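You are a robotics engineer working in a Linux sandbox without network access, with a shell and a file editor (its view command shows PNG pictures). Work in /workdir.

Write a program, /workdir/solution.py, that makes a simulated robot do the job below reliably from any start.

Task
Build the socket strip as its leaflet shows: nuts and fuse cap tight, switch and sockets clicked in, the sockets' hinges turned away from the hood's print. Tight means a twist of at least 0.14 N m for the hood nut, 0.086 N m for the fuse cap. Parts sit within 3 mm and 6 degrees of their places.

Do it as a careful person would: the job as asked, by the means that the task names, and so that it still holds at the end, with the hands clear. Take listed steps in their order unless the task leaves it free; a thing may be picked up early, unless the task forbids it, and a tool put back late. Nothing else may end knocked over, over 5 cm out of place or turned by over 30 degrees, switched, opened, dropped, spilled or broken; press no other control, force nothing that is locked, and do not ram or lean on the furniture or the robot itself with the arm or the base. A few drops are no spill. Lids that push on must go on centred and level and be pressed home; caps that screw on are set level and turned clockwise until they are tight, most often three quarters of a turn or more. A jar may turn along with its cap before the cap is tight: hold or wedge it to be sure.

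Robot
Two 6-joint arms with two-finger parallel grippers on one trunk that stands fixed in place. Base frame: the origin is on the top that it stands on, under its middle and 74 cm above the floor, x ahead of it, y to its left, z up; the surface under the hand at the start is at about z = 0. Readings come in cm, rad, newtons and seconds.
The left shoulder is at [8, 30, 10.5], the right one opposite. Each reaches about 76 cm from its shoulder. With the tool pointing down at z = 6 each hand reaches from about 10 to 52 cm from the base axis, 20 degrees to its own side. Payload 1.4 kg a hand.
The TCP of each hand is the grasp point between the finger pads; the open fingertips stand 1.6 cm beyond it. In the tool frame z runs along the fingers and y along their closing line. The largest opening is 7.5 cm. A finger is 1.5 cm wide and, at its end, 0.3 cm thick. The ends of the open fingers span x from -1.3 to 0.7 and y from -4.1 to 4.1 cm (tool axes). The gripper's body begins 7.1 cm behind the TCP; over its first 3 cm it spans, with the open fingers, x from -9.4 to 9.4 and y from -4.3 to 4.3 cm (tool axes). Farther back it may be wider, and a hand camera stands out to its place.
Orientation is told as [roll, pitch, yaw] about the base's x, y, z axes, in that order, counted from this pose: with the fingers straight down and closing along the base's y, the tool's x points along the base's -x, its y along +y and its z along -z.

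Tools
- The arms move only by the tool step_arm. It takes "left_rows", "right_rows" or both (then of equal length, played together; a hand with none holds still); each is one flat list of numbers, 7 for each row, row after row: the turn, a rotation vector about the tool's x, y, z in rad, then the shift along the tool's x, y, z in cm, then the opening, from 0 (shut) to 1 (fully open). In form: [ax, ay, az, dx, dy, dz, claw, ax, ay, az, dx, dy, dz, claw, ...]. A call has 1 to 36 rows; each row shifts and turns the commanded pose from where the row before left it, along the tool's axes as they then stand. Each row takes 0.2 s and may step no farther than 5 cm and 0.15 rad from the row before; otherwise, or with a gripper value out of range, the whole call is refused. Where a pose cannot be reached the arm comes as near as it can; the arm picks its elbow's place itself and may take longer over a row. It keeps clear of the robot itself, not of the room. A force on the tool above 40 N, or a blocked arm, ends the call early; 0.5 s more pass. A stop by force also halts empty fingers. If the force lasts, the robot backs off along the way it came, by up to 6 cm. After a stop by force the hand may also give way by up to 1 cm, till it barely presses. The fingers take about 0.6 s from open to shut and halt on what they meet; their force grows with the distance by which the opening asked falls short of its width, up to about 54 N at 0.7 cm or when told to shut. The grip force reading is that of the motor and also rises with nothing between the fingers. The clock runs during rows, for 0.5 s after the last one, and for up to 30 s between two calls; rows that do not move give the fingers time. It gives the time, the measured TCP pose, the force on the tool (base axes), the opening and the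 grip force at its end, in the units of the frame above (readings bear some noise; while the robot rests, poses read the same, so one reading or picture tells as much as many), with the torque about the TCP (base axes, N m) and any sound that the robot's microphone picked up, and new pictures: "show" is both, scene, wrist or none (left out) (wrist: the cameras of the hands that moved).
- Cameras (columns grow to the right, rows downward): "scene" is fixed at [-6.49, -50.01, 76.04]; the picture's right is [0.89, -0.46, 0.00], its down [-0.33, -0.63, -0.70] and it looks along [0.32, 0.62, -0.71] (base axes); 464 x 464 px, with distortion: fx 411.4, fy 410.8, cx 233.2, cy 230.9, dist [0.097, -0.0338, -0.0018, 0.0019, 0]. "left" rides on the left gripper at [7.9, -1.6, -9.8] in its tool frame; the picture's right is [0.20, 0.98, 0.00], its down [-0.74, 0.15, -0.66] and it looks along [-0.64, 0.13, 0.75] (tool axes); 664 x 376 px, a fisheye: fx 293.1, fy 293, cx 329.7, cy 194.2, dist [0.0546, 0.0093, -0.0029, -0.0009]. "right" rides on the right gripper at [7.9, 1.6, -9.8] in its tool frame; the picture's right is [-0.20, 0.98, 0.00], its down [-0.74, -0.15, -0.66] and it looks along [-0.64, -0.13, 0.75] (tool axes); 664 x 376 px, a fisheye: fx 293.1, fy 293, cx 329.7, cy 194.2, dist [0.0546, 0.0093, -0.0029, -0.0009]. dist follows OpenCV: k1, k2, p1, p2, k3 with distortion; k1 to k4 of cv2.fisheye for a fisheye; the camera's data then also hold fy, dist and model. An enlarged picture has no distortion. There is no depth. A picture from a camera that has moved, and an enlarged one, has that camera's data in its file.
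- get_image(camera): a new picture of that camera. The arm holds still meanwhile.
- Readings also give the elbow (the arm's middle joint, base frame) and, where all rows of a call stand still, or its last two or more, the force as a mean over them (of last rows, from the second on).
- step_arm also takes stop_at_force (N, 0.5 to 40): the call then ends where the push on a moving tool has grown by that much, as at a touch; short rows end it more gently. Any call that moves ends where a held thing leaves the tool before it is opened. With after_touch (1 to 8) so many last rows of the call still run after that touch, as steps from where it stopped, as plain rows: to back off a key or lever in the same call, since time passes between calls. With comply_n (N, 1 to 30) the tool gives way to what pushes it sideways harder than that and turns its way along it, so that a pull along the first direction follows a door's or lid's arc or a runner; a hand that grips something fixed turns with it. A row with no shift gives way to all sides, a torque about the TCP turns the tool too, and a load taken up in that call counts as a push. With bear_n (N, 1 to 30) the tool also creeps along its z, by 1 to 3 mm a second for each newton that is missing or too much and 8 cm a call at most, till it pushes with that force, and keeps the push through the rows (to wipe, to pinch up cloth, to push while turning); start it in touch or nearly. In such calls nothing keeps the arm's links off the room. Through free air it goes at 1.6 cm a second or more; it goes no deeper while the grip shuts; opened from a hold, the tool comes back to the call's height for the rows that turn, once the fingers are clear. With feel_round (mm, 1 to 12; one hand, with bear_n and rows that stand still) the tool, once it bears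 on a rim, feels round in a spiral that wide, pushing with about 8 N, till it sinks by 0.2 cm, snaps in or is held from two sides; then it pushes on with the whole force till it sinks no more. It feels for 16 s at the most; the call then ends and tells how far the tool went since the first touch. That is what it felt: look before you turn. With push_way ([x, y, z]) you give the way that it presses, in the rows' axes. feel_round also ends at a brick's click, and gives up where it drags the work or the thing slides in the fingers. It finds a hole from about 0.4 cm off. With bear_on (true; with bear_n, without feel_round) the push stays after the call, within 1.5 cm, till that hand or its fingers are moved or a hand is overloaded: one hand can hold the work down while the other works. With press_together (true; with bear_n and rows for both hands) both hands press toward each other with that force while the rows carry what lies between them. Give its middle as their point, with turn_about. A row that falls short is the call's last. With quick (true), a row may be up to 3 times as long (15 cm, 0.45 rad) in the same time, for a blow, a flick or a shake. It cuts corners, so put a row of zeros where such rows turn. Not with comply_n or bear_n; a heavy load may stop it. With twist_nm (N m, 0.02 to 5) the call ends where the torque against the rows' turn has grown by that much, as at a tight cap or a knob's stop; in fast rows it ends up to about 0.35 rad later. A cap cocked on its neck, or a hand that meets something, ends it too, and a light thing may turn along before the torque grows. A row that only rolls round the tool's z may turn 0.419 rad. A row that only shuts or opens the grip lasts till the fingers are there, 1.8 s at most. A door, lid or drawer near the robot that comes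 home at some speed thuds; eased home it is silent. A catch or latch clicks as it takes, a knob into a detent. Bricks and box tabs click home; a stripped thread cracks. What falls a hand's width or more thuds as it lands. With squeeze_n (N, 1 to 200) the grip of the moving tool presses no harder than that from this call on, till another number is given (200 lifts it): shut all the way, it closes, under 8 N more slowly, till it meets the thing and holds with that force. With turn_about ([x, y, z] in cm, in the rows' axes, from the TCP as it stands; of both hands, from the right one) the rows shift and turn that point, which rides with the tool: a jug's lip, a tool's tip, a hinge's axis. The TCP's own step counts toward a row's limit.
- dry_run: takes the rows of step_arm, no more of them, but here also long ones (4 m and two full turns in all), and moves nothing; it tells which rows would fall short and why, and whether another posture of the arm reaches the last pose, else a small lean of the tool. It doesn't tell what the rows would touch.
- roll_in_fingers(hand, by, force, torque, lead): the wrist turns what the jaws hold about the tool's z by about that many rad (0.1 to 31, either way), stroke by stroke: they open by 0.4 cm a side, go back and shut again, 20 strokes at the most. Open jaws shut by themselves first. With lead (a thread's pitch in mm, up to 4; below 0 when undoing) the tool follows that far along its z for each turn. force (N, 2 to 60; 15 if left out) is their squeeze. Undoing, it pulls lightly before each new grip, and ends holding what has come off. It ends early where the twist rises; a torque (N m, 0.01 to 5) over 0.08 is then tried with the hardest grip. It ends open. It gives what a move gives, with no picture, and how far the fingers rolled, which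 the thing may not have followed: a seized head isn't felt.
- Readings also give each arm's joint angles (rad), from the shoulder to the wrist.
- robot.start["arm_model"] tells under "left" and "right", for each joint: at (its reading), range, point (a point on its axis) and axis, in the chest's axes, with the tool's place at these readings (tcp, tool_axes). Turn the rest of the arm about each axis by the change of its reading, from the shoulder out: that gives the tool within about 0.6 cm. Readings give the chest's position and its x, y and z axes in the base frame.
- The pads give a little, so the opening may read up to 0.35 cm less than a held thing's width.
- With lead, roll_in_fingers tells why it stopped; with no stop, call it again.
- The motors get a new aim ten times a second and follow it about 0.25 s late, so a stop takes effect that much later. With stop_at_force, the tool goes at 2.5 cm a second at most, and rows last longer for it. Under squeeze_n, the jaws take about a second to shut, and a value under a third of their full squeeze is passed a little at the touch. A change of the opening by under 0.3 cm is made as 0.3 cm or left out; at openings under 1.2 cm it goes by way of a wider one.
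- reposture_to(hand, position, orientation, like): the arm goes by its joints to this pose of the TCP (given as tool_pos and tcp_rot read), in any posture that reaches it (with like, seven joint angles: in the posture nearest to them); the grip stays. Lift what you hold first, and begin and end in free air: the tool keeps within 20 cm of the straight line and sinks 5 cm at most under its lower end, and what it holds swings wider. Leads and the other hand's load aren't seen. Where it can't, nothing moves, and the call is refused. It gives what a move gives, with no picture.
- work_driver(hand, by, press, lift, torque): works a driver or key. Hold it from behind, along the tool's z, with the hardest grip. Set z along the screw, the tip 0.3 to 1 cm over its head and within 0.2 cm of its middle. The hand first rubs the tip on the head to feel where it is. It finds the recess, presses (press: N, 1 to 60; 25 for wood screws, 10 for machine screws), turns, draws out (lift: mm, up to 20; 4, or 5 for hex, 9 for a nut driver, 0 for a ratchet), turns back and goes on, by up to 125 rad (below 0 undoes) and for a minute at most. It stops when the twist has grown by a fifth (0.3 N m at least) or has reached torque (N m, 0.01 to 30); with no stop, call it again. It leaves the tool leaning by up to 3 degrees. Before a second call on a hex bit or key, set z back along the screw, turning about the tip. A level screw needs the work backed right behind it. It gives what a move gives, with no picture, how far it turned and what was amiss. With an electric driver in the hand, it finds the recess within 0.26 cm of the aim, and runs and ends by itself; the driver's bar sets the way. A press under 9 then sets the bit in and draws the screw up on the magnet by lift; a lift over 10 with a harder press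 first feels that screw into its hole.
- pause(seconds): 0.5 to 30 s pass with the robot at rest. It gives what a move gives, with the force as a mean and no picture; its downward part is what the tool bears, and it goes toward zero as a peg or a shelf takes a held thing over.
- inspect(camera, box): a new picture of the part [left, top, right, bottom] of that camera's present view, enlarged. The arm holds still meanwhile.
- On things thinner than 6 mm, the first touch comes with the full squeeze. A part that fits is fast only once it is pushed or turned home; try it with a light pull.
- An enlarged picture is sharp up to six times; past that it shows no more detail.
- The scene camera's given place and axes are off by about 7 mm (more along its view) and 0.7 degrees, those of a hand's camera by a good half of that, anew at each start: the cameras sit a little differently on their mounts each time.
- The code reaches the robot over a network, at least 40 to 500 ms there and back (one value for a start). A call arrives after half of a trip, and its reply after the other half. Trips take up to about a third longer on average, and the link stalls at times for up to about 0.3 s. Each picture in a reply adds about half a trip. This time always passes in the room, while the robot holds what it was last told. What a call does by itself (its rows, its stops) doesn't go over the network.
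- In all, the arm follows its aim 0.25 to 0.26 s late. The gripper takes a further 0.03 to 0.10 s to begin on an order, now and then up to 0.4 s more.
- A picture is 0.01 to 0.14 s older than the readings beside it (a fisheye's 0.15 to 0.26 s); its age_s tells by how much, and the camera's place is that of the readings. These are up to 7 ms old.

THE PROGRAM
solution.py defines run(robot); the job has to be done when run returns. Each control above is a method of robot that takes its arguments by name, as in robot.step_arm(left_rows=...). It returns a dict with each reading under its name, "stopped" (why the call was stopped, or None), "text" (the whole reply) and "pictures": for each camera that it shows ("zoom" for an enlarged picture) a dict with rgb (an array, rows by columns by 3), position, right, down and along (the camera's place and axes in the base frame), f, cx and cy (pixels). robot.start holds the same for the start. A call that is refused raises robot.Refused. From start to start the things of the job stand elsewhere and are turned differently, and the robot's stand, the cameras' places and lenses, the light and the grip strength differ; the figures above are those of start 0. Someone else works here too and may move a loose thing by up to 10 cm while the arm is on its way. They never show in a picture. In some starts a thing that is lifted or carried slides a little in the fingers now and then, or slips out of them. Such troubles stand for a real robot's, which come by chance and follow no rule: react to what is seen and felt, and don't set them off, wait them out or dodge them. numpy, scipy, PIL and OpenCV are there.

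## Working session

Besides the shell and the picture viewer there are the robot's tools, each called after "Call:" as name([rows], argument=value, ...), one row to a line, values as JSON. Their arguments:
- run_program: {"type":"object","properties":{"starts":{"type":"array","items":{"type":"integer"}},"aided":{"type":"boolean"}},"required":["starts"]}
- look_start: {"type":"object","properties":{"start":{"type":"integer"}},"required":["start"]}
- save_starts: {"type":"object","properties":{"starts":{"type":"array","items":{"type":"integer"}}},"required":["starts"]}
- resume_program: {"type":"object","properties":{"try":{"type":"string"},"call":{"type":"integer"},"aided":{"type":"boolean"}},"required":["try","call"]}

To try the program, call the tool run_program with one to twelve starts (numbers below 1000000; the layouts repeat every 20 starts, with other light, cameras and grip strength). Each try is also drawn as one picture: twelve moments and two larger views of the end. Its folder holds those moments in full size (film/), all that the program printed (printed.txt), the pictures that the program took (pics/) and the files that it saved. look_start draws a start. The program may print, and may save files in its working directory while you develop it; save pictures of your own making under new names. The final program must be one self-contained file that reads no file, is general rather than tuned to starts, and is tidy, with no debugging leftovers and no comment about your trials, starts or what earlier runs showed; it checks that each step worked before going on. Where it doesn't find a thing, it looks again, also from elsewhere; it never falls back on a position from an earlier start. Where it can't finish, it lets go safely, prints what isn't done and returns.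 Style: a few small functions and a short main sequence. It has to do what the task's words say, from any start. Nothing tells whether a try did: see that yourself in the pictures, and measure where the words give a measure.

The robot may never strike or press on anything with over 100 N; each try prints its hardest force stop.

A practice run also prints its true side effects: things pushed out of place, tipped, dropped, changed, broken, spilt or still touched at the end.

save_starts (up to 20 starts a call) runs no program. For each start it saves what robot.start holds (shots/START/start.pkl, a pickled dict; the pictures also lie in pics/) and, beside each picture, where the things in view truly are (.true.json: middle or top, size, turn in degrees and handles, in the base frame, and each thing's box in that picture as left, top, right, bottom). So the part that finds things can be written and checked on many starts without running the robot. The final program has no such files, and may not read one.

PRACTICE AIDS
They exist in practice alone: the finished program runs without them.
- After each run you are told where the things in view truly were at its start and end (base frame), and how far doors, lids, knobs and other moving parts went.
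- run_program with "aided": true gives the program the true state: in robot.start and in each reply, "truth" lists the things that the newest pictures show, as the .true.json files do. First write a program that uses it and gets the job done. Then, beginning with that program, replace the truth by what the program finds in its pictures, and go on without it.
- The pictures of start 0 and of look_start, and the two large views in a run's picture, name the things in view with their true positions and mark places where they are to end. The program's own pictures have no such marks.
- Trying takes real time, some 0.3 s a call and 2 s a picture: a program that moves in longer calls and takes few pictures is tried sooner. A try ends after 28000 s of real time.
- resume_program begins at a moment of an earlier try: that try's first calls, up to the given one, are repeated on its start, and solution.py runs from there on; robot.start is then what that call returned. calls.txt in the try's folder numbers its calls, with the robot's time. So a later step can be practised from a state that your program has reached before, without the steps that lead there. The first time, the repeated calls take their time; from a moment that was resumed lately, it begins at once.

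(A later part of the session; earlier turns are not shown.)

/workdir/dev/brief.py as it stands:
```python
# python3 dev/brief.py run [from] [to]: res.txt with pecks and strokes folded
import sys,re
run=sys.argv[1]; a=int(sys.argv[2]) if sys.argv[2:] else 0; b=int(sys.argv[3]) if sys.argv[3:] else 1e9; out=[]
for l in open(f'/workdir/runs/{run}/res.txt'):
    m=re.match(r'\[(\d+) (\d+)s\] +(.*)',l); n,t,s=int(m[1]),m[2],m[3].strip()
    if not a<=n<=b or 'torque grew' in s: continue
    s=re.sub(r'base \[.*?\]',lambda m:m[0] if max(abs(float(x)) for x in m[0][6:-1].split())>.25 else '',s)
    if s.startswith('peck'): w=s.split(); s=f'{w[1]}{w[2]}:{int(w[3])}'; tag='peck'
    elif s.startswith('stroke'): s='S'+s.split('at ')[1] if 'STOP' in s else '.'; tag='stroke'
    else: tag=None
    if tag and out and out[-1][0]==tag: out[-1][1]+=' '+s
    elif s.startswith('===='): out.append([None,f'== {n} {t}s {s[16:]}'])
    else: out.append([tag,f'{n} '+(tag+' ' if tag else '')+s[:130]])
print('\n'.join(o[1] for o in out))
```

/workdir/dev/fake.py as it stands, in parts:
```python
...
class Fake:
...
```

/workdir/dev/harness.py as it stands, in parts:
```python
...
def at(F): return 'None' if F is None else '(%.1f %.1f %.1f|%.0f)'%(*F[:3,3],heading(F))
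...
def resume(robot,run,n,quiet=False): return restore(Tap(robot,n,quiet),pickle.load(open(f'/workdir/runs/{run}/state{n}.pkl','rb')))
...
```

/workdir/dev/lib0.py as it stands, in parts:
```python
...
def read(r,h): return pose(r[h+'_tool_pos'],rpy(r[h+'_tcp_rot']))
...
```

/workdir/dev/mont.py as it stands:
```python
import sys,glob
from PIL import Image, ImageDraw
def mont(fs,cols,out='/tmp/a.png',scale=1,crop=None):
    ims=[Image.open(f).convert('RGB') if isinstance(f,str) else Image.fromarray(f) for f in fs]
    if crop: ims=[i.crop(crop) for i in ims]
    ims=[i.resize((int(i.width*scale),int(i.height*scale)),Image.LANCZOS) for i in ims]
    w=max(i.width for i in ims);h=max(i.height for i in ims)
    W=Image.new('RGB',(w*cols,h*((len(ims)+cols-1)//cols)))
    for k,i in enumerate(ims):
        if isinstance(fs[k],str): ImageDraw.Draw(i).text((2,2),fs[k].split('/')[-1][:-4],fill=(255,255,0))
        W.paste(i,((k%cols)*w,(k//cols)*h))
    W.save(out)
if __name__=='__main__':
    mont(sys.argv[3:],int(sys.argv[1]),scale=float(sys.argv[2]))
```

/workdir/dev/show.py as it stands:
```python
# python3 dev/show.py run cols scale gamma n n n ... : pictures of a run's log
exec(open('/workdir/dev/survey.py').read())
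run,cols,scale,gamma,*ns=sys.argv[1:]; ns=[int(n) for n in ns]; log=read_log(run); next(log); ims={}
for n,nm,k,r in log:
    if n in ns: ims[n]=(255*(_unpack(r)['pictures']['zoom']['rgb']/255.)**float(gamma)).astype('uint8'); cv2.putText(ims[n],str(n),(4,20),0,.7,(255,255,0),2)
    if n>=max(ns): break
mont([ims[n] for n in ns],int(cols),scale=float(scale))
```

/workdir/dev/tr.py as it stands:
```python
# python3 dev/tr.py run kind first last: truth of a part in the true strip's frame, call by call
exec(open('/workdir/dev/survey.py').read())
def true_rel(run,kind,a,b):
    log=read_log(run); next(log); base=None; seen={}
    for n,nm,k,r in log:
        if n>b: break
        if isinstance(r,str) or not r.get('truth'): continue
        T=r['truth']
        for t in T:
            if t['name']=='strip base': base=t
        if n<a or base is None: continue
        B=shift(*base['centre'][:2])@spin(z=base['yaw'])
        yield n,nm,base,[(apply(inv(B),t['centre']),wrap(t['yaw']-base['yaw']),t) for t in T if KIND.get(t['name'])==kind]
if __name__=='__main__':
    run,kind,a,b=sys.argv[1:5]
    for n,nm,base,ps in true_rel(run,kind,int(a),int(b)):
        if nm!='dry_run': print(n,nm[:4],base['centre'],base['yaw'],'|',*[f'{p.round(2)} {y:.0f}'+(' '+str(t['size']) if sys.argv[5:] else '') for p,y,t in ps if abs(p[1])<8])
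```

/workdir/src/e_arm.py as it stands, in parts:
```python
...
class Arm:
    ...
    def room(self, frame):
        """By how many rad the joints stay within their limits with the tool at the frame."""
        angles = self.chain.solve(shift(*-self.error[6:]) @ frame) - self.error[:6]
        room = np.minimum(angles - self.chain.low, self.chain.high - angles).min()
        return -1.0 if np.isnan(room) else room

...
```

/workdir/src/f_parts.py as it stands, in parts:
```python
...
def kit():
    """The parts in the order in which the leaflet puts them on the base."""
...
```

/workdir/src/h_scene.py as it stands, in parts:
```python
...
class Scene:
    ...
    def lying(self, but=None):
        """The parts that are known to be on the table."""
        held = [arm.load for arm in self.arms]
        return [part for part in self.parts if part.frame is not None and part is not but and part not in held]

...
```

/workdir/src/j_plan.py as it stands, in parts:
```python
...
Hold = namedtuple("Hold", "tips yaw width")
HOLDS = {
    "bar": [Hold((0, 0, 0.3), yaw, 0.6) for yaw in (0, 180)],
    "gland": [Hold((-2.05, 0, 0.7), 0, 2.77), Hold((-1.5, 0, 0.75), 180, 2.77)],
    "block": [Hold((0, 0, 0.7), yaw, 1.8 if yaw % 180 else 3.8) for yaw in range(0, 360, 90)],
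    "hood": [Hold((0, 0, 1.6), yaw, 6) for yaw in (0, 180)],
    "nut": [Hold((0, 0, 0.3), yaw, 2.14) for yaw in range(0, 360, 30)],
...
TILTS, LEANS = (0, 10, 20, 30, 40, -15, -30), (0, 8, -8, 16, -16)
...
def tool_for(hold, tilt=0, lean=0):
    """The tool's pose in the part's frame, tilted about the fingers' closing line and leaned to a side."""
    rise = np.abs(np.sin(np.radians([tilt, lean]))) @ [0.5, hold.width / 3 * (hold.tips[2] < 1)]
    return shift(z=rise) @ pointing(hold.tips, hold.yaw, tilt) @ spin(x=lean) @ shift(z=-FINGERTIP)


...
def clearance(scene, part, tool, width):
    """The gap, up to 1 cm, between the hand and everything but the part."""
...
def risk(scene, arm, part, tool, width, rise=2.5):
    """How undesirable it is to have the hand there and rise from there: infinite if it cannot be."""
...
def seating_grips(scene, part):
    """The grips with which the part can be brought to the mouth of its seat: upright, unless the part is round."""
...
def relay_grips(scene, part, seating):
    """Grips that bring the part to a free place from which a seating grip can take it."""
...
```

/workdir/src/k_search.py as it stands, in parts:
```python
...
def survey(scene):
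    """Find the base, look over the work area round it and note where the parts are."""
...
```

```bash
cd /workdir; python3 dev/brief.py 038_start207 60; echo; python3 dev/brief.py 038_start208 60
```

```text
61 place nut (18.8 3.6 0.0|-1)
61 SEARCH nut
65 place nut (20.7 12.6 0.0|-4)
65 workplace (54.7 11.2 0.0|0)
== 65 96s brown bar
69 pick brown bar (36.2 41.4 0.0|61) left cost 4.4 yaw 0 tilt 0 lean 0 to (30.0 9.1 0.9|-97)
73 grip off (+8 +1 +2|+0.5 -0.4 -0.1) w 0.49
75 sight (-20 -60 +135|+1.1 -0.2 +0.7)  w 0.49
85 bar (0, 0) (+0 +6 -2|+3.8 +0.0 +0.2) 
== 86 148s green bar
89 pick green bar (49.4 40.0 0.0|13) left cost 1.9 yaw 0 tilt 0 lean 0 to (32.2 8.9 0.9|-96)
94 grip off (+5 -0 -0|+0.4 +0.5 -0.1) w 0.49
96 sight (-25 -5 +140|+0.1 -0.1 +0.6)  w 0.49
106 bar (0, 0) (+1 +9 +0|+3.4 +0.2 +0.1) 
== 107 198s blue bar
113 pick blue bar (21.1 34.0 0.0|12) left cost 20.8 yaw 0 tilt 0 lean -16 to (34.3 8.6 0.9|-97)
118 grip off (+21 -4 -37|-2.3 +0.4 -0.2) w 0.49
120 sight (-43 -2 +162|+0.7 -0.3 +0.3)  w 0.49
130 bar (0, 0) (-3 +9 +3|+4.0 -0.2 -0.1) 
== 131 248s gland
134 pick gland (21.7 20.4 0.0|148) left cost 0.8 yaw 180 tilt 0 lean 0 to (34.5 27.8 2.1|-97)
139 grip off (-17 -1 -17|-0.0 +0.5 -0.3) w 2.62
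141 sight (+20 -4 +298|-0.3 -0.2 -0.7)  w 2.62
143 peck +1-25:86
144 sight (-8 -4 +83|-0.4 +0.3 -0.7)  w 2.62
145 peck -6-4:20 -5-2:-8
150 seating (-6 +4 +2|+0.0 -0.7 -0.1) 
== 150 284s block
153 pick block (13.7 -5.7 0.0|-16) left cost 1.0 yaw 0 tilt 0 lean 0 to (33.2 19.1 0.8|-96)
158 grip off (-8 +6 +27|-0.2 +1.2 +0.3) w 3.72
160 sight (-10 -1 +169|+0.7 -0.9 +0.1)  w 3.72
162 peck -3+19:14
163 sight (+12 +7 +18|+0.1 +0.0 +0.2)  w 3.72
165 peck +3-5:18
166 sight (+10 +1 +19|-0.1 +0.2 -0.4)  w 3.72
168 peck -9+14:37
169 sight (-1 +12 +38|+1.0 +1.3 -0.2)  w 3.72
171 peck -14+9:37
172 sight (-17 +7 +37|+0.1 +0.7 +0.0)  w 3.72
174 peck -1+9:22
175 sight (+5 +6 +24|+0.1 -0.1 +0.1)  w 3.72
177 peck -8-8:23
178 sight (+3 -1 +28|+0.4 +0.2 -0.3)  w 3.72
180 peck -1+17:42
181 sight (-1 +25 +40|+0.6 +1.2 -0.5)  w 3.72
183 peck -10+12:37
184 sight (-6 +6 +37|+0.1 +1.1 -0.1)  w 3.72
184 FAILURE the block does not enter its seat
186 SEARCH base
192 place base (32.6 13.7 0.0|-96)
194 sight (-10 -16 +133|+0.3 -1.2 +0.9)  w 3.69
196 peck -4+19:21
197 sight (+6 +6 +24|+0.4 +0.4 -0.2)  w 3.69
199 peck -0-9:23
200 sight (+2 -3 +28|+0.2 +0.2 -0.2)  w 3.69
202 peck -16+0:40
203 sight (-16 -0 +41|+0.2 +1.3 -0.1)  w 3.69
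205 peck -13+18:42
206 sight (-10 +24 +41|+0.7 +0.5 -0.0)  w 3.69
208 peck -6+24:28
209 sight (+1 -1 +32|+0.5 +0.4 +0.6)  w 3.69
211 peck -1-7:33
212 sight (+1 -3 +32|+0.6 -0.3 +0.0)  w 3.69
214 peck -5+7:44
215 sight (-6 +5 +42|+0.0 +0.9 +0.1)  w 3.69
217 peck -1+17:43
218 sight (-4 +23 +43|+0.9 +0.8 -0.4)  w 3.69
218 FAILURE the block does not enter its seat
220 SEARCH base
226 place base (32.9 14.0 0.0|-96)
228 sight (-2 -9 +148|+0.1 -1.3 +1.1)  w 3.69
230 peck -6+22:21
231 sight (+8 +6 +24|+0.5 +0.1 -0.2)  w 3.69
233 peck +1-6:23
234 sight (+2 -2 +27|+0.2 +0.4 -0.2)  w 3.69
236 peck -19-6:38
237 sight (-24 -8 +45|+0.1 +1.3 -0.0)  w 3.69
239 peck -9+19:48
240 sight (-3 +24 +42|+1.1 +0.4 -0.5)  w 3.69
242 peck -4+3:43
243 sight (+13 -11 +33|+0.2 -0.7 +0.6)  w 3.69
245 peck -0-11:21
246 sight (+4 -1 +27|+0.7 +0.2 -0.3)  w 3.69
248 peck -13+5:36
249 sight (-5 +6 +38|+0.2 +1.3 -0.4)  w 3.69
251 peck +4+15:42
252 sight (-3 +25 +39|+0.9 +0.5 +0.0)  w 3.69
252 FAILURE the block does not enter its seat
254 SEARCH base
260 place base (32.9 14.5 0.0|-96)
262 sight (-11 -14 +138|+0.1 -1.2 +1.0)  w 3.69
264 peck +1+20:19
265 sight (+7 +7 +23|+0.4 +0.4 -0.0)  w 3.69
267 peck -3-6:24
268 sight (+2 -2 +28|+0.4 +0.2 -0.0)  w 3.69
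270 peck -8+17:38
271 sight (-5 +25 +40|+1.0 +1.0 -0.4)  w 3.69
273 peck -21-5:40
274 sight (-22 -6 +42|+0.1 +1.3 +0.1)  w 3.69
276 peck +3+18:31
277 sight (+4 +5 +30|+0.7 -0.2 +0.3)  w 3.69
279 peck -8-10:25
280 sight (+1 -2 +29|+0.3 +0.1 -0.1)  w 3.69
282 peck -1+17:44
283 sight (-3 +24 +41|+0.8 +0.5 -0.3)  w 3.69
285 peck +2+6:41
286 sight (+1 +6 +38|+0.1 +0.9 +0.0)  w 3.69
286 FAILURE the block does not enter its seat
288 SEARCH base
294 place base (32.9 14.8 0.0|-96)
296 sight (+4 -11 +141|-0.2 -1.3 +1.1)  w 3.69
298 peck +5+20:19
299 sight (+7 +7 +24|+0.5 +0.6 -0.1)  w 3.69
301 peck -7-8:23
302 sight (+4 -2 +26|+0.2 +0.2 -0.2)  w 3.69
304 peck -24-2:38
305 sight (-24 -2 +38|+0.1 +1.2 +0.0)  w 3.69
307 peck -2+10:41
308 sight (-3 +25 +39|+0.8 +0.3 -0.3)  w 3.69
310 peck -2+18:25
311 sight (+3 -1 +31|+0.6 +0.2 +0.4)  w 3.69
313 peck -4-4:33
314 sight (+0 -2 +32|+0.7 -0.1 -0.3)  w 3.69
316 peck -16+5:42
317 sight (-10 +2 +40|+0.1 +1.2 -0.3)  w 3.69
319 peck +4+13:43
320 sight (-4 +24 +41|+1.0 +0.9 -0.3)  w 3.69
320 FAILURE the block does not enter its seat
320 FAILURE the block could not be fitted
328 END cpu 67

62 place nut (17.3 -0.8 0.0|1)
62 workplace (54.4 32.0 0.0|0)
== 62 98s brown bar
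66 pick brown bar (31.3 56.2 0.0|8) left cost 4.4 yaw 0 tilt 0 lean 0 to (30.6 25.7 0.9|-90)
72 grip off (+11 +3 -13|+0.4 +0.3 -0.2) w 0.49
74 sight (+9 -15 +162|-1.2 +0.6 +1.0)  w 0.49
84 bar (1, 0) (-8 +5 +26|+5.4 +1.8 +0.0) base [-0.   0.3]
92 bar (0, 0) (+2 +12 +2|+5.4 +0.1 +0.0) 
== 93 176s green bar
96 pick green bar (28.3 60.1 0.0|0) left cost 0.7 yaw 0 tilt 0 lean 0 to (32.3 25.8 0.9|-90)
102 grip off (+9 +3 -2|+0.2 +0.6 -0.1) w 0.49
104 sight (-29 -15 +134|+0.7 +0.4 +0.9)  w 0.49
114 bar (0, 0) (-6 +3 +1|+5.5 +0.1 +0.1) 
== 115 231s blue bar
118 pick blue bar (22.5 51.5 0.0|176) left cost 4.3 yaw 180 tilt 0 lean 0 to (34.4 25.8 0.9|90)
124 grip off (-9 -4 -9|-0.1 +0.3 -0.1) w 0.49
126 FAILURE the strip is not where it was
126 SEARCH base
129 place base (32.4 30.1 0.0|-89)
131 FAILURE the strip is not where it was
133 SEARCH base
136 place base (32.4 30.1 0.0|-89)
138 sight (+34 +9 +181|-0.2 -1.6 +1.1)  w 0.49
148 bar (0, 0) (+5 -2 +5|-2.7 -0.0 +0.0) 
== 149 311s gland
153 FAILURE no hand can take the gland
155 SEARCH base
158 place base (32.5 30.4 0.0|-89)
162 FAILURE no hand can take the gland
162 SEARCH base
165 place base (32.5 30.3 0.0|-89)
169 FAILURE no hand can take the gland
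169 SEARCH base
172 place base (32.5 30.3 0.0|-89)
176 FAILURE no hand can take the gland
176 SEARCH base
179 place base (32.5 30.3 0.0|-89)
183 FAILURE no hand can take the gland
183 FAILURE the gland could not be fitted
183 END cpu 34
```

```bash
cd /workdir; export OMP_NUM_THREADS=1; python3 dev/tr.py 038_start207 block 159 186 s; sed -n '/^\[150\]/,/^\[153\]/p' runs/038_start208/trace.txt | cut -c1-500; python3 dev/show.py 038_start207 2 1 0.8 160 163 166 178
```

```text
159 step [32.3, 13.1, 2.9] -96.0 | [-6.53 -0.08  2.9 ] -1 [1.8, 3.8, 1.5]
160 insp [32.3, 13.1, 2.9] -96.0 | [-6.53 -0.08  2.9 ] -1 [1.8, 3.8, 1.5]
161 step [32.4, 13.3, 2.9] -96.0 | [-6.24  0.05  1.4 ] -1 [1.8, 3.8, 1.5]
162 step [32.4, 13.3, 2.9] -96.0 | [-6.24  0.05  1.4 ] -1 [1.8, 3.8, 1.5]
163 insp [32.4, 13.3, 2.9] -96.0 | [-6.24  0.05  1.4 ] -1 [1.8, 3.8, 1.5]
164 step [32.3, 13.5, 2.9] -96.0 | [-6.14  0.06  1.4 ] -1 [1.8, 3.8, 1.5]
165 step [32.3, 13.5, 2.9] -96.0 | [-6.14  0.06  1.4 ] -1 [1.8, 3.8, 1.5]
166 insp [32.3, 13.5, 2.9] -96.0 | [-6.14  0.06  1.4 ] -1 [1.8, 3.8, 1.5]
167 step [32.3, 13.5, 2.9] -96.0 | [-6.35  0.14  1.6 ] -1 [1.8, 3.8, 1.5]
168 step [32.3, 13.5, 2.9] -96.0 | [-6.35  0.14  1.6 ] -1 [1.8, 3.8, 1.5]
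169 insp [32.3, 13.5, 2.9] -96.0 | [-6.35  0.14  1.6 ] -1 [1.8, 3.8, 1.5]
170 step [32.4, 13.5, 2.9] -96.0 | [-6.44  0.03  1.6 ] 0 [1.8, 3.8, 1.5]
171 step [32.4, 13.5, 2.9] -96.0 | [-6.44  0.03  1.6 ] 0 [1.8, 3.8, 1.5]
172 insp [32.4, 13.5, 2.9] -96.0 | [-6.44  0.03  1.6 ] 0 [1.8, 3.8, 1.5]
173 step [32.4, 13.6, 2.9] -96.0 | [-6.24  0.05  1.4 ] 0 [1.8, 3.8, 1.5]
174 step [32.4, 13.6, 2.9] -96.0 | [-6.24  0.05  1.4 ] 0 [1.8, 3.8, 1.5]
175 insp [32.4, 13.6, 2.9] -96.0 | [-6.24  0.05  1.4 ] 0 [1.8, 3.8, 1.5]
176 step [32.3, 13.7, 2.9] -96.0 | [-6.24  0.05  1.4 ] 0 [1.8, 3.8, 1.5]
177 step [32.3, 13.7, 2.9] -96.0 | [-6.24  0.05  1.4 ] 0 [1.8, 3.8, 1.5]
178 insp [32.3, 13.7, 2.9] -96.0 | [-6.24  0.05  1.4 ] 0 [1.8, 3.8, 1.5]
179 step [32.3, 13.7, 2.9] -96.0 | [-6.26  0.25  1.5 ] 0 [1.8, 3.8, 1.5]
180 step [32.3, 13.7, 2.9] -96.0 | [-6.26  0.25  1.5 ] 0 [1.8, 3.8, 1.5]
181 insp [32.3, 13.7, 2.9] -96.0 | [-6.26  0.25  1.5 ] 0 [1.8, 3.8, 1.5]
182 step [32.3, 13.7, 2.9] -96.0 | [-6.34  0.04  1.5 ] 0 [1.8, 3.8, 1.5]
183 step [32.3, 13.7, 2.9] -96.0 | [-6.34  0.04  1.5 ] 0 [1.8, 3.8, 1.5]
184 insp [32.3, 13.7, 2.9] -96.0 | [-6.34  0.04  1.5 ] 0 [1.8, 3.8, 1.5]
185 step [32.3, 13.7, 2.9] -96.0 | [-6.42 -0.17  4.  ] 0 [1.8, 3.8, 1.5]
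186 step [32.3, 13.7, 2.9] -96.0 | [-6.41 -0.27  7.8 ] 0 [1.8, 3.8, 1.5]
[150] dry_run {'left_rows': 13} t None None F None w None left hand would fall short: row 10, 11, 12, 13 (row 10: the arm would meet the robot's body; short by 1.2 cm and 0.0 rad; no clear posture reaches the last pose from here; it does with the tool turned by [-0.087, 0.244, 0.0] rad about the base axes)
[151] dry_run {'left_rows': 31} t None None F None w None left hand would fall short: row 26, 27, 28, 29, 30, 31 (row 26: the arm would meet the robot's body; short by 0.4 cm and 0.14 rad; no clear posture reaches the last pose from here)
[152] dry_run {'left_rows': 13} t None None F None w None left hand would fall short: row 10, 11, 12, 13 (row 10: the arm would meet the robot's body; short by 1.2 cm and 0.0 rad; no clear posture reaches the last pose from here; it does with the tool turned by [-0.087, 0.244, 0.0] rad about the base axes)
[153] dry_run {'left_rows': 31} t None None F None w None left hand would fall short: row 26, 27, 28, 29, 30, 31 (row 26: the arm would meet the robot's body; short by 0.4 cm and 0.14 rad; no clear posture reaches the last pose from here)
```

```bash
cd /workdir; export OMP_NUM_THREADS=1; cat > /tmp/a.py <<'EOF'
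exec(open('/workdir/dev/survey.py').read())
scene=resume(Fake('038_start208',149,149),'038_start208',149,True)
part=scene.kit[3]; print(at(part.frame),at(scene.strip.frame))
for p in scene.lying(): print(p.name,at(p.frame))
seating=seating_grips(scene,part)
for g in seating: print('seat',g.cost,g.arm.hand,g.hold.yaw)
A=scene.arms[0]
for h in HOLDS['gland']+[Hold((-1.31,0,.9),y,2.88) for y in (90,270)]:
  for t in TILTS:
    print(h.yaw,t,end=': ')
    for l in LEANS:
        T=part.frame@tool_for(h,t,l); print('%.2f/%.2f/%.1f'%(A.room(T),clearance(scene,part,T,4),risk(scene,A,part,T,4,1.8)),end='  ')
    print()
for g in relay_grips(scene,part,seating): print(g.cost,g.hold.yaw,g.tilt,g.lean,at(g.goal))
EOF
mkdir -p /tmp/rp; cd /tmp/rp; python3 /tmp/a.py; cat /workdir/dev/plan_all.py; cat /workdir/dev/mock.py
```

```text
(14.1 27.6 0.0|107) (32.4 30.2 0.0|-89)
base (32.4 30.2 0.0|-89)
holder (43.3 53.7 0.0|93)
gland (14.1 27.6 0.0|107)
block (12.8 42.0 0.0|117)
hood (47.3 30.7 0.0|-90)
nut (45.2 4.0 0.0|-0)
nut (17.3 -0.8 0.0|1)
fuse (43.5 53.9 0.4|93)
cap (16.6 32.1 0.0|-1)
switch (36.8 63.8 0.0|73)
socket (37.1 6.9 0.0|-173)
socket (11.7 7.8 0.0|-140)
socket (21.2 14.6 0.0|84)
seat 0.5207307593952535 left 180
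seat 1.3650574922198822 left 0
0 0: 0.13/1.00/3.7  0.01/1.00/inf  0.21/1.00/3.3  -0.29/0.94/inf  0.25/0.94/3.1  
0 10: -0.21/1.00/inf  -0.40/1.00/inf  -0.09/1.00/inf  -0.69/0.97/inf  -0.01/0.97/inf  
0 20: -0.47/1.00/inf  -0.64/1.00/inf  -0.34/1.00/inf  -0.86/1.00/inf  -0.25/0.81/inf  
0 30: -0.65/-0.50/inf  -0.79/-0.09/inf  -0.54/-0.59/inf  -0.95/0.12/inf  -0.45/-0.74/inf  
0 40: -0.78/-1.89/inf  -0.89/-1.58/inf  -0.69/-1.86/inf  -1.01/-0.82/inf  -0.61/-2.25/inf  
0 -15: 0.27/1.00/3.4  0.23/1.00/3.6  0.34/1.00/3.2  0.14/1.00/4.6  0.35/0.93/3.2  
0 -30: 0.26/0.61/4.1  0.20/1.00/3.7  0.32/0.36/6.0  0.16/1.00/4.0  0.40/0.17/9.0  
180 0: 0.43/1.00/3.2  0.46/1.00/3.1  0.39/1.00/3.3  0.42/1.00/3.1  0.35/1.00/3.4  
180 10: 0.38/1.00/3.3  0.44/1.00/3.2  0.33/1.00/3.4  0.40/1.00/3.2  0.30/1.00/3.5  
180 20: 0.34/1.00/3.4  0.40/1.00/3.3  0.30/1.00/3.6  0.36/1.00/3.3  0.27/1.00/3.7  
180 30: 0.32/1.00/3.6  0.32/1.00/3.6  0.28/1.00/3.7  0.30/1.00/3.6  0.14/1.00/4.3  
180 40: 0.18/0.35/7.1  0.18/0.42/6.1  0.13/0.16/11.9  0.16/0.23/8.7  -0.05/-0.08/inf  
180 -15: 0.47/1.00/3.1  0.43/1.00/3.0  0.48/1.00/3.1  0.38/1.00/3.0  0.46/1.00/3.2  
180 -30: 0.40/-0.07/15.4  0.36/-0.28/23.8  0.41/0.32/6.2  0.32/-0.32/26.1  0.42/0.64/3.6  
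90 0: 0.07/1.00/5.0  0.21/1.00/3.6  -0.19/1.00/inf  0.27/1.00/3.6  -0.73/1.00/inf  
90 10: -0.27/1.00/inf  -0.11/1.00/inf  -0.52/1.00/inf  0.01/1.00/inf  -0.87/1.00/inf  
90 20: -0.49/1.00/inf  -0.34/1.00/inf  -0.69/1.00/inf  -0.22/1.00/inf  -0.92/1.00/inf  
90 30: -0.64/1.00/inf  -0.51/1.00/inf  -0.79/1.00/inf  -0.40/1.00/inf  -0.95/1.00/inf  
90 40: -0.74/0.26/inf  -0.64/0.35/inf  -0.85/0.76/inf  -0.55/0.02/inf  -0.97/0.71/inf  
90 -15: 0.24/1.00/3.9  0.29/1.00/3.7  0.14/1.00/4.9  0.31/1.00/3.6  -0.03/1.00/inf  
90 -30: 0.22/1.00/3.9  0.27/1.00/3.7  0.18/1.00/4.4  0.34/1.00/3.6  0.14/1.00/6.8  
270 0: 0.44/1.00/3.2  0.41/1.00/3.3  0.47/1.00/3.2  0.39/1.00/3.4  0.43/1.00/3.1  
270 10: 0.38/1.00/3.4  0.35/1.00/3.5  0.43/1.00/3.3  0.33/1.00/3.6  0.42/1.00/3.3  
270 20: 0.33/1.00/3.5  0.30/1.00/3.6  0.38/1.00/3.4  0.28/1.00/3.7  0.38/1.00/3.4  
270 30: 0.30/1.00/3.7  0.27/1.00/3.8  0.33/1.00/3.7  0.10/1.00/4.8  0.31/1.00/3.6  
270 40: 0.18/0.69/5.0  0.09/0.96/7.2  0.20/0.52/5.4  -0.07/0.71/inf  0.15/0.50/5.4  
270 -15: 0.45/1.00/3.1  0.46/1.00/3.2  0.42/1.00/3.1  0.46/1.00/3.2  0.38/1.00/3.1  
270 -30: 0.37/1.00/3.1  0.39/0.98/3.1  0.34/1.00/3.0  0.39/0.72/3.4  0.31/1.00/3.1  
3.453996915575597 180 0 0 (19.0 26.2 0.0|180)
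4.019703527910186 180 10 0 (19.0 24.2 0.0|-150)
4.466441424734161 180 -15 0 (19.0 26.2 0.0|180)
4.53573482815556 0 0 0 (19.0 26.2 0.0|90)
5.166334600040728 0 -15 0 (19.0 26.2 0.0|90)
5.453996915575597 180 0 0 (19.0 26.2 0.0|180)
5.555095785570629 180 20 0 (19.0 24.2 0.0|180)
5.98176370017529 180 0 8 (19.0 26.2 0.0|180)
exec(open('/workdir/dev/prod.py').read()); exec(open('/workdir/dev/harness.py').read())
def world(s):
    class R: start=pickle.load(open(f'/workdir/shots/{s%20}/start.pkl','rb')); Refused=KeyError
    scene=Scene(R); aided(scene,truth(s)); return scene
can_reach=lambda scene,arm,tool: bool(way_to(arm,tool))
def plan(s,verbose=False):
    scene=world(s); out=[]; t0=time.process_time()
    if s>=20:
        g=np.random.default_rng(s)
        for p in scene.parts:
            if p.frame is not None and p is not scene.fuse: p.frame=shift(*g.normal(0,.8 if p is scene.strip else .35,2))@p.frame@spin(z=g.normal(0,2))
        scene.fuse.frame=scene.holder.frame@shift(z=.4) if scene.holder.frame is not None else None
        for a in scene.arms: a.error[:6]=g.normal(0,1,6)*[.01,.02,.025,.06,.03,.04]; a.error[6:]=-a.chain.motion(a.read)[1][:3]@a.error[:6]
    for part in scene.kit:
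        if part.frame is None: out.append(part.kind+'?'); scene.seat(part); continue
        txt=part.kind[:3]+':'
        for k in range(3):
            try: g,direct=choose_grip(scene,part)
            except Failure as e: txt+='NONE(%s)'%e; break
            if direct: txt+=g.arm.hand[0].upper()+'%.0f'%g.cost+('t%d'%g.tilt if g.tilt else ''); break
            txt+='%s%d,%d/%.0f>'%(g.arm.hand[0],g.tilt,g.lean,g.cost); part.frame=g.goal
        out.append(txt); scene.seat(part)
    return f'{s} '+' '.join(out)+' cpu%.0f'%(time.process_time()-t0)
if __name__=='__main__':
    from multiprocessing import Pool
    for l in Pool(2).imap(plan,[int(a) for a in sys.argv[1:]] or range(20)): print(l,flush=True)
# logic-only dry run: perfect kinematics, no contact, perfect fits
exec(open('/workdir/dev/prod.py').read()); exec(open('/workdir/dev/harness.py').read())
class Mock:
    class Refused(Exception): pass
    def __init__(s,n):
        s.start=pickle.load(open(f'/workdir/shots/{n}/start.pkl','rb')); s.r={k:v for k,v in s.start.items() if k!='pictures'}; s.t=0; s.n=dict(step=0,inspect=0,dry=0)
        s.ch={h:Chain(s.start,h) for h in('left','right')}; s.cmd={}; s.q={}
        for h in s.ch: s.q[h]=np.array(s.r[h+'_joint angles'])[JOINTS]; s.cmd[h]=s.ch[h].tool(s.q[h])
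        s.r.update(stopped=None,text='',pictures={}); s.width=1; s.twist=0
    def step_arm(s,**k):
        h='left' if 'left_rows' in k else 'right'; rows=np.reshape(k[h+'_rows'],(-1,7)); assert 1<=len(rows)<=36 and np.isfinite(rows).all()
        for r in rows:
            assert norm(r[:3])<=.15 and norm(r[3:6])<=5 and 0<=r[6]<=1,r
            s.cmd[h]=s.cmd[h]@pose(r[3:6],r[:3])
        q=s.ch[h].polish(s.cmd[h],s.ch[h].solve(s.cmd[h])); F=s.cmd[h]; s.t+=.2*len(rows)+.8; s.n['step']+=1
        j=np.zeros(7); j[JOINTS]=q; s.r.update({h+'_joint angles':j,h+'_tool_pos':F[:3,3],h+'_tcp_rot':Rotation.from_matrix((F@DOWN)[:3,:3]).as_euler('xyz'),h+'_gripper_width':rows[-1,6]*7.5 or s.width,'t':s.t})
        s.twist+='twist_nm' in k
        return dict(s.r,stopped='twist' if 'twist_nm' in k and s.twist%10 in(9,0) else None)
    def reposture_to(s,**k): return dict(s.r)
    def dry_run(s,**k):
        rows=np.reshape(list(k.values())[0],(-1,7)); assert len(rows)<=36,len(rows); s.n['dry']+=1; return dict(text='ok')
    def inspect(s,camera,box):
        assert 0<=box[0]<box[2]<=664 and 0<=box[1]<box[3]<=376,box; s.n['inspect']+=1
        return dict(text='',pictures=dict(zoom=dict(rgb=np.full((664,664,3),120,np.uint8),f=500.,cx=332.,cy=332.)))
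if __name__=='__main__':
    n=int(sys.argv[1]); os.makedirs('/tmp/rp',exist_ok=True); os.chdir('/tmp/rp'); open('res.txt','w'); M=Mock(n); scene=Scene(Tap(M,0,True)); aided(scene,truth(n))
    Scene.match=lambda self,picture,body,spread: Fit(body.frame,.85,100,inv(spread)*4)
    @hook('grasp')
    def _(f,arm,tool,width,sq): M.width=width; return f(arm,tool,width,sq)
    @hook('is_fast')
    def _(f,*a): f(*a); return True
    for A in scene.arms: A.reset_aim(); park(A)
    for p in scene.spots[::-1]+[None]: res('view',p,[(x.arm.hand,x.eye.round(),x.tool[:3,3].round(),x.tool[:3,2].round(1)) for x in view(scene,[p] if p else scene.strip.ends(scene.strip.frame))])
    for part in scene.kit:
        if part.frame is not None: mount(scene,part)
    withdraw(scene); print(M.t,M.n)
```

```bash
cd /workdir; export OMP_NUM_THREADS=1; sed -n '/^\[125\]/,/^\[139\]/p' runs/038_start208/trace.txt | grep -v dry_run | cut -c1-170; python3 - <<'EOF'
exec(open('/workdir/dev/mont.py').read()) if False else None
import cv2,numpy as np
ims=[cv2.imread(f'/workdir/runs/038_start208/fit{n:04d}.jpg') for n in (126,138)]
cv2.imwrite('/tmp/m.png',np.hstack(ims))
EOF
python3 dev/brief.py 038_start204 60
```

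```text
[125] step_arm {'left_rows': 18} t 250.5 [34.39, 26.01, 3.87] F [0.0, -0.7, 1.3] w 0.49 
[126]   fit base q=0.24 n=898 d=[ 0.2  -0.07 -0.28] [-1.2 -0.1 -0.1]
[126] RES FAILURE the strip is not where it was
[126] RES SEARCH base
[128] step_arm {'left_rows': 15} t 255.7 [32.2, 29.8, 15.98] F [-1.1, -0.2, -2.6] w 0.49 
[129]   spot base q=0.65 n=1158 (32.5 30.1 -0.0|-89)
[129] RES place base (32.4 30.1 0.0|-89)
[130] step_arm {'left_rows': 15} t 261.0 [34.33, 26.26, 3.63] F [-1.3, 0.6, 0.5] w 0.49 
[131]   fit base q=0.24 n=892 d=[ 0.36 -0.15 -0.31] [-1.5 -0.2 -0.4]
[131] RES FAILURE the strip is not where it was
[132] step_arm {'left_rows': 10} t 264.8 [34.21, 26.3, 6.21] F [-0.2, 0.7, -2.1] w 0.49 
[133] step_arm {'left_rows': 6} t 266.7 [34.12, 26.36, 8.92] F [0.8, 0.2, -2.1] w 0.49 
[133] RES SEARCH base
[135] step_arm {'left_rows': 12} t 270.1 [32.27, 29.92, 16.0] F [-1.4, -1.4, -2.3] w 0.49 
[136]   spot base q=0.64 n=1155 (32.4 30.1 0.0|-89)
[136] RES place base (32.4 30.1 0.0|-89)
[137] step_arm {'left_rows': 15} t 275.4 [34.42, 26.21, 3.7] F [0.6, 0.5, 1.7] w 0.49 
[138]   fit base q=0.41 n=896 d=[ 0.29 -0.11 -0.3 ] [-1.  -0.4 -0.2]
[138]   fit blue bar q=0.66 n=379 d=[0.07 0.01 0.09] [ 0.1 -1.3  0.2]
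[138] RES   sight (+34 +9 +181|-0.2 -1.6 +1.1) base [ 0.  -0.1] w 0.49
[139] step_arm {'left_rows': 18} t 281.1 [34.62, 25.56, 2.61] F [1.3, 0.3, 1.0] w 0.49 
61 place nut (19.1 -7.7 0.0|0)
61 SEARCH nut
65 place nut (49.7 1.1 0.0|-2)
65 workplace (55.0 21.2 0.0|0)
== 65 108s brown bar
69 pick brown bar (28.1 44.9 0.0|176) left cost 4.3 yaw 180 tilt 0 lean 0 to (28.9 18.2 0.9|77)
74 grip off (-24 -0 -4|-1.1 +0.3 -0.2) w 0.48
76 sight (-4 +34 +182|+0.9 +1.3 +0.0)  w 0.48
86 bar (0, 0) (+0 +2 -4|-1.1 +0.1 -0.1) 
== 87 161s green bar
90 pick green bar (53.0 39.7 0.0|87) left cost 4.4 yaw 180 tilt 0 lean 0 to (30.8 17.8 0.9|77)
95 grip off (+10 +2 +8|-0.2 +0.7 -0.4) w 0.5
97 sight (-7 -3 +157|+2.6 +0.8 +0.5)  w 0.5
107 bar (0, 0) (+0 +1 +2|+2.7 +0.2 -0.2) 
== 108 210s blue bar
111 pick blue bar (28.5 40.5 0.0|1) left cost 4.3 yaw 0 tilt 0 lean 0 to (32.5 17.5 0.9|-103)
115 grip off (+19 +0 -2|+0.8 +0.2 -0.1) w 0.48
117 sight (-10 -9 +159|-0.0 +0.2 +0.7)  w 0.48
127 bar (0, 0) (+3 -3 -1|-0.2 -0.1 +0.0) 
== 128 260s gland
131 pick gland (48.9 44.3 0.0|21) left cost 2.3 yaw 0 tilt 0 lean 0 to (34.9 36.8 2.1|-103)
136 grip off (+3 -2 +7|+0.4 +1.5 -0.7) w 2.64
138 sight (-17 -18 +284|+0.3 -0.3 +0.9)  w 2.64
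140 peck -2+16:104
141 sight (-0 +3 +103|-0.0 +0.1 +0.2)  w 2.64
142 peck +1+5:56 +7+3:2
147 seating (+8 +3 -13|+0.9 -1.6 +1.0) 
== 147 301s block
150 pick block (52.6 25.8 0.0|-64) left cost 5.9 yaw 90 tilt 20 lean 0 to (37.0 9.9 0.0|-120)
153 FAILURE the left hand does not get to its grip
155 SEARCH base
158 place base (31.3 21.9 0.0|-103)
161 pick block (52.7 25.8 0.0|-64) left cost 17.1 yaw 90 tilt 30 lean 8 to (37.0 7.9 0.0|-120)
166 grip off (-7 -8 +10|-0.7 -1.2 -0.9) w 1.72
174 pick block (36.6 8.0 0.0|-121) left cost 1.0 yaw 0 tilt 0 lean 0 to (32.7 27.9 0.8|-103)
179 grip off (+4 +8 -13|+0.6 -0.7 +0.1) w 3.7
181 sight (+22 -66 +129|-0.7 -4.5 +0.3) base [0.3 0. ] w 3.7
183 peck +14-9:-10
184 sight (+2 -0 -1|+0.1 +0.6 -0.6)  w 3.7
188 seating (+7 +2 -12|+0.4 -0.0 -0.9) 
== 188 381s hood
191 pick hood (44.7 21.2 0.0|-89) left cost 0.8 yaw 0 tilt 0 lean 0 to (31.6 21.9 2.2|-103)
195 grip off (+2 -1 +9|+0.3 +0.0 -0.0) w 5.96
197 sight (-2 -809 +600|-0.4 +0.2 +0.4)  w 5.96
200 peck +7+3:190 +3-0:189 -4+5:152 +3-7:76 -1-3:22 -9-1:-2
== 208 425s nut
211 pick nut (19.1 -7.9 0.0|1) left cost 0.9 yaw 210 tilt 0 lean 0 to (34.5 34.6 5.8|-103)
215 grip off (+11 +1 +2|-0.3 +0.8 +0.1) w 2.02
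217 sight (+23 +1 +228|+1.0 -0.8 -0.7)  w 2.02
218 peck -0-4:78
222 seating (-9 -11 +24|+1.0 -0.6 -0.5) 
228 stroke . . . .
247 seating (+12 +1 +13|-1.2 +1.0 -0.0) 
253 stroke . . . .
272 seating (+9 +2 -6|-0.9 +1.6 -1.4) 
278 stroke . S-61
286 FAILURE the strip is not where it was
288 SEARCH strip
291 place strip (30.8 21.9 0.0|-102)
293 seating (-6 -2 -12|+0.8 -1.2 -1.1) 
300 stroke S116
301 seating (-13 -18 -29|+0.7 +0.2 +0.3) base [ 1.4 -0.3]
308 stroke S54
== 309 701s nut
313 pick nut (49.9 1.2 0.0|-1) right cost 5.9 yaw 150 tilt -15 lean 0 to (35.0 -0.3 0.0|0)
319 grip off (+31 -17 -24|+0.1 +0.5 +0.0) w 1.98
328 pick nut (34.6 -0.3 0.0|1) left cost 1.0 yaw 210 tilt 0 lean 0 to (30.4 7.9 5.8|-158)
333 grip off (-3 -7 +1|+0.1 +0.5 +0.1) w 2.06
335 sight (+64 -67 +216|-1.0 -1.0 -2.2) base [ 0.3 -0.2] w 2.06
336 peck +2+6:141 +11+11:170 -4+10:120 -9+16:76
343 seating (-8 -4 +37|+3.3 -1.5 +0.2) 
349 stroke . . . .
368 seating (+3 +3 +31|-0.5 +0.7 +0.3) 
374 stroke . . S-101
388 seating (+4 +9 -5|-1.3 +0.3 +1.2) base [-0.3  0.2]
394 stroke .
395 seating (-0 +1 +3|-0.7 -0.4 +0.4) 
401 stroke . . S-100
415 seating (+3 +4 -15|-2.2 +0.1 +0.3) base [-0.3  0.2]
422 stroke S-1
== 423 1020s fuse
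426 pick fuse (40.7 44.8 0.4|-1) left cost 1.0 yaw 120 tilt 0 lean 0 to (32.9 31.1 5.0|145)
431 grip off (+6 -6 -4|+0.4 +0.4 -0.0) w 0.5
433 sight (-14 -26 +332|+0.8 +0.3 +0.5)  w 0.5
434 peck +0-9:270 -2-4:264 -7-9:264 -9-15:261 +1+10:260 -20-6:261 -2-21:262 -11+5:258
443 sight (-3 +9 +360|+0.3 +0.8 +0.0)  w 0.5
444 peck -6-12:263 -11-12:264 -14+3:265 -7-5:265 +2+1:266 -22-7:267 +6-5:194 +1-4:136
455 seating (-1 -26 +59|-0.4 +4.3 -0.1) 
455 FAILURE the fuse has not gone home
455 SEARCH strip
458 place strip (31.7 21.7 0.0|-94)
461 SEARCH fuse
465 place holder (40.3 44.5 0.0|-1)
465 ELSEWHERE fuse (32.8 31.3 3.0|146) -> (40.3 44.5 0.4|-1)
468 pick fuse (40.5 44.5 0.4|-1) left cost 1.0 yaw 120 tilt 0 lean 0 to (32.4 31.0 5.0|146)
471 FAILURE the left fingers missed their grip
473 SEARCH strip
476 place strip (31.4 21.7 0.0|-94)
479 pick fuse (40.4 44.4 0.4|-1) left cost 1.0 yaw 120 tilt 0 lean 0 to (32.1 31.1 5.0|146)
483 FAILURE the left fingers missed their grip
485 SEARCH strip
488 place strip (31.2 21.6 0.0|-94)
491 pick fuse (40.3 44.3 0.4|-1) left cost 1.0 yaw 120 tilt 0 lean 0 to (31.9 31.0 5.0|-34)
494 FAILURE the left fingers missed their grip
496 SEARCH strip
499 place strip (31.1 21.6 0.0|-94)
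502 pick fuse (40.2 44.3 0.4|-1) left cost 0.9 yaw 120 tilt 0 lean 0 to (31.8 31.0 5.0|-34)
505 FAILURE the left fingers missed their grip
505 FAILURE the fuse could not be fitted
505 END cpu 68
```

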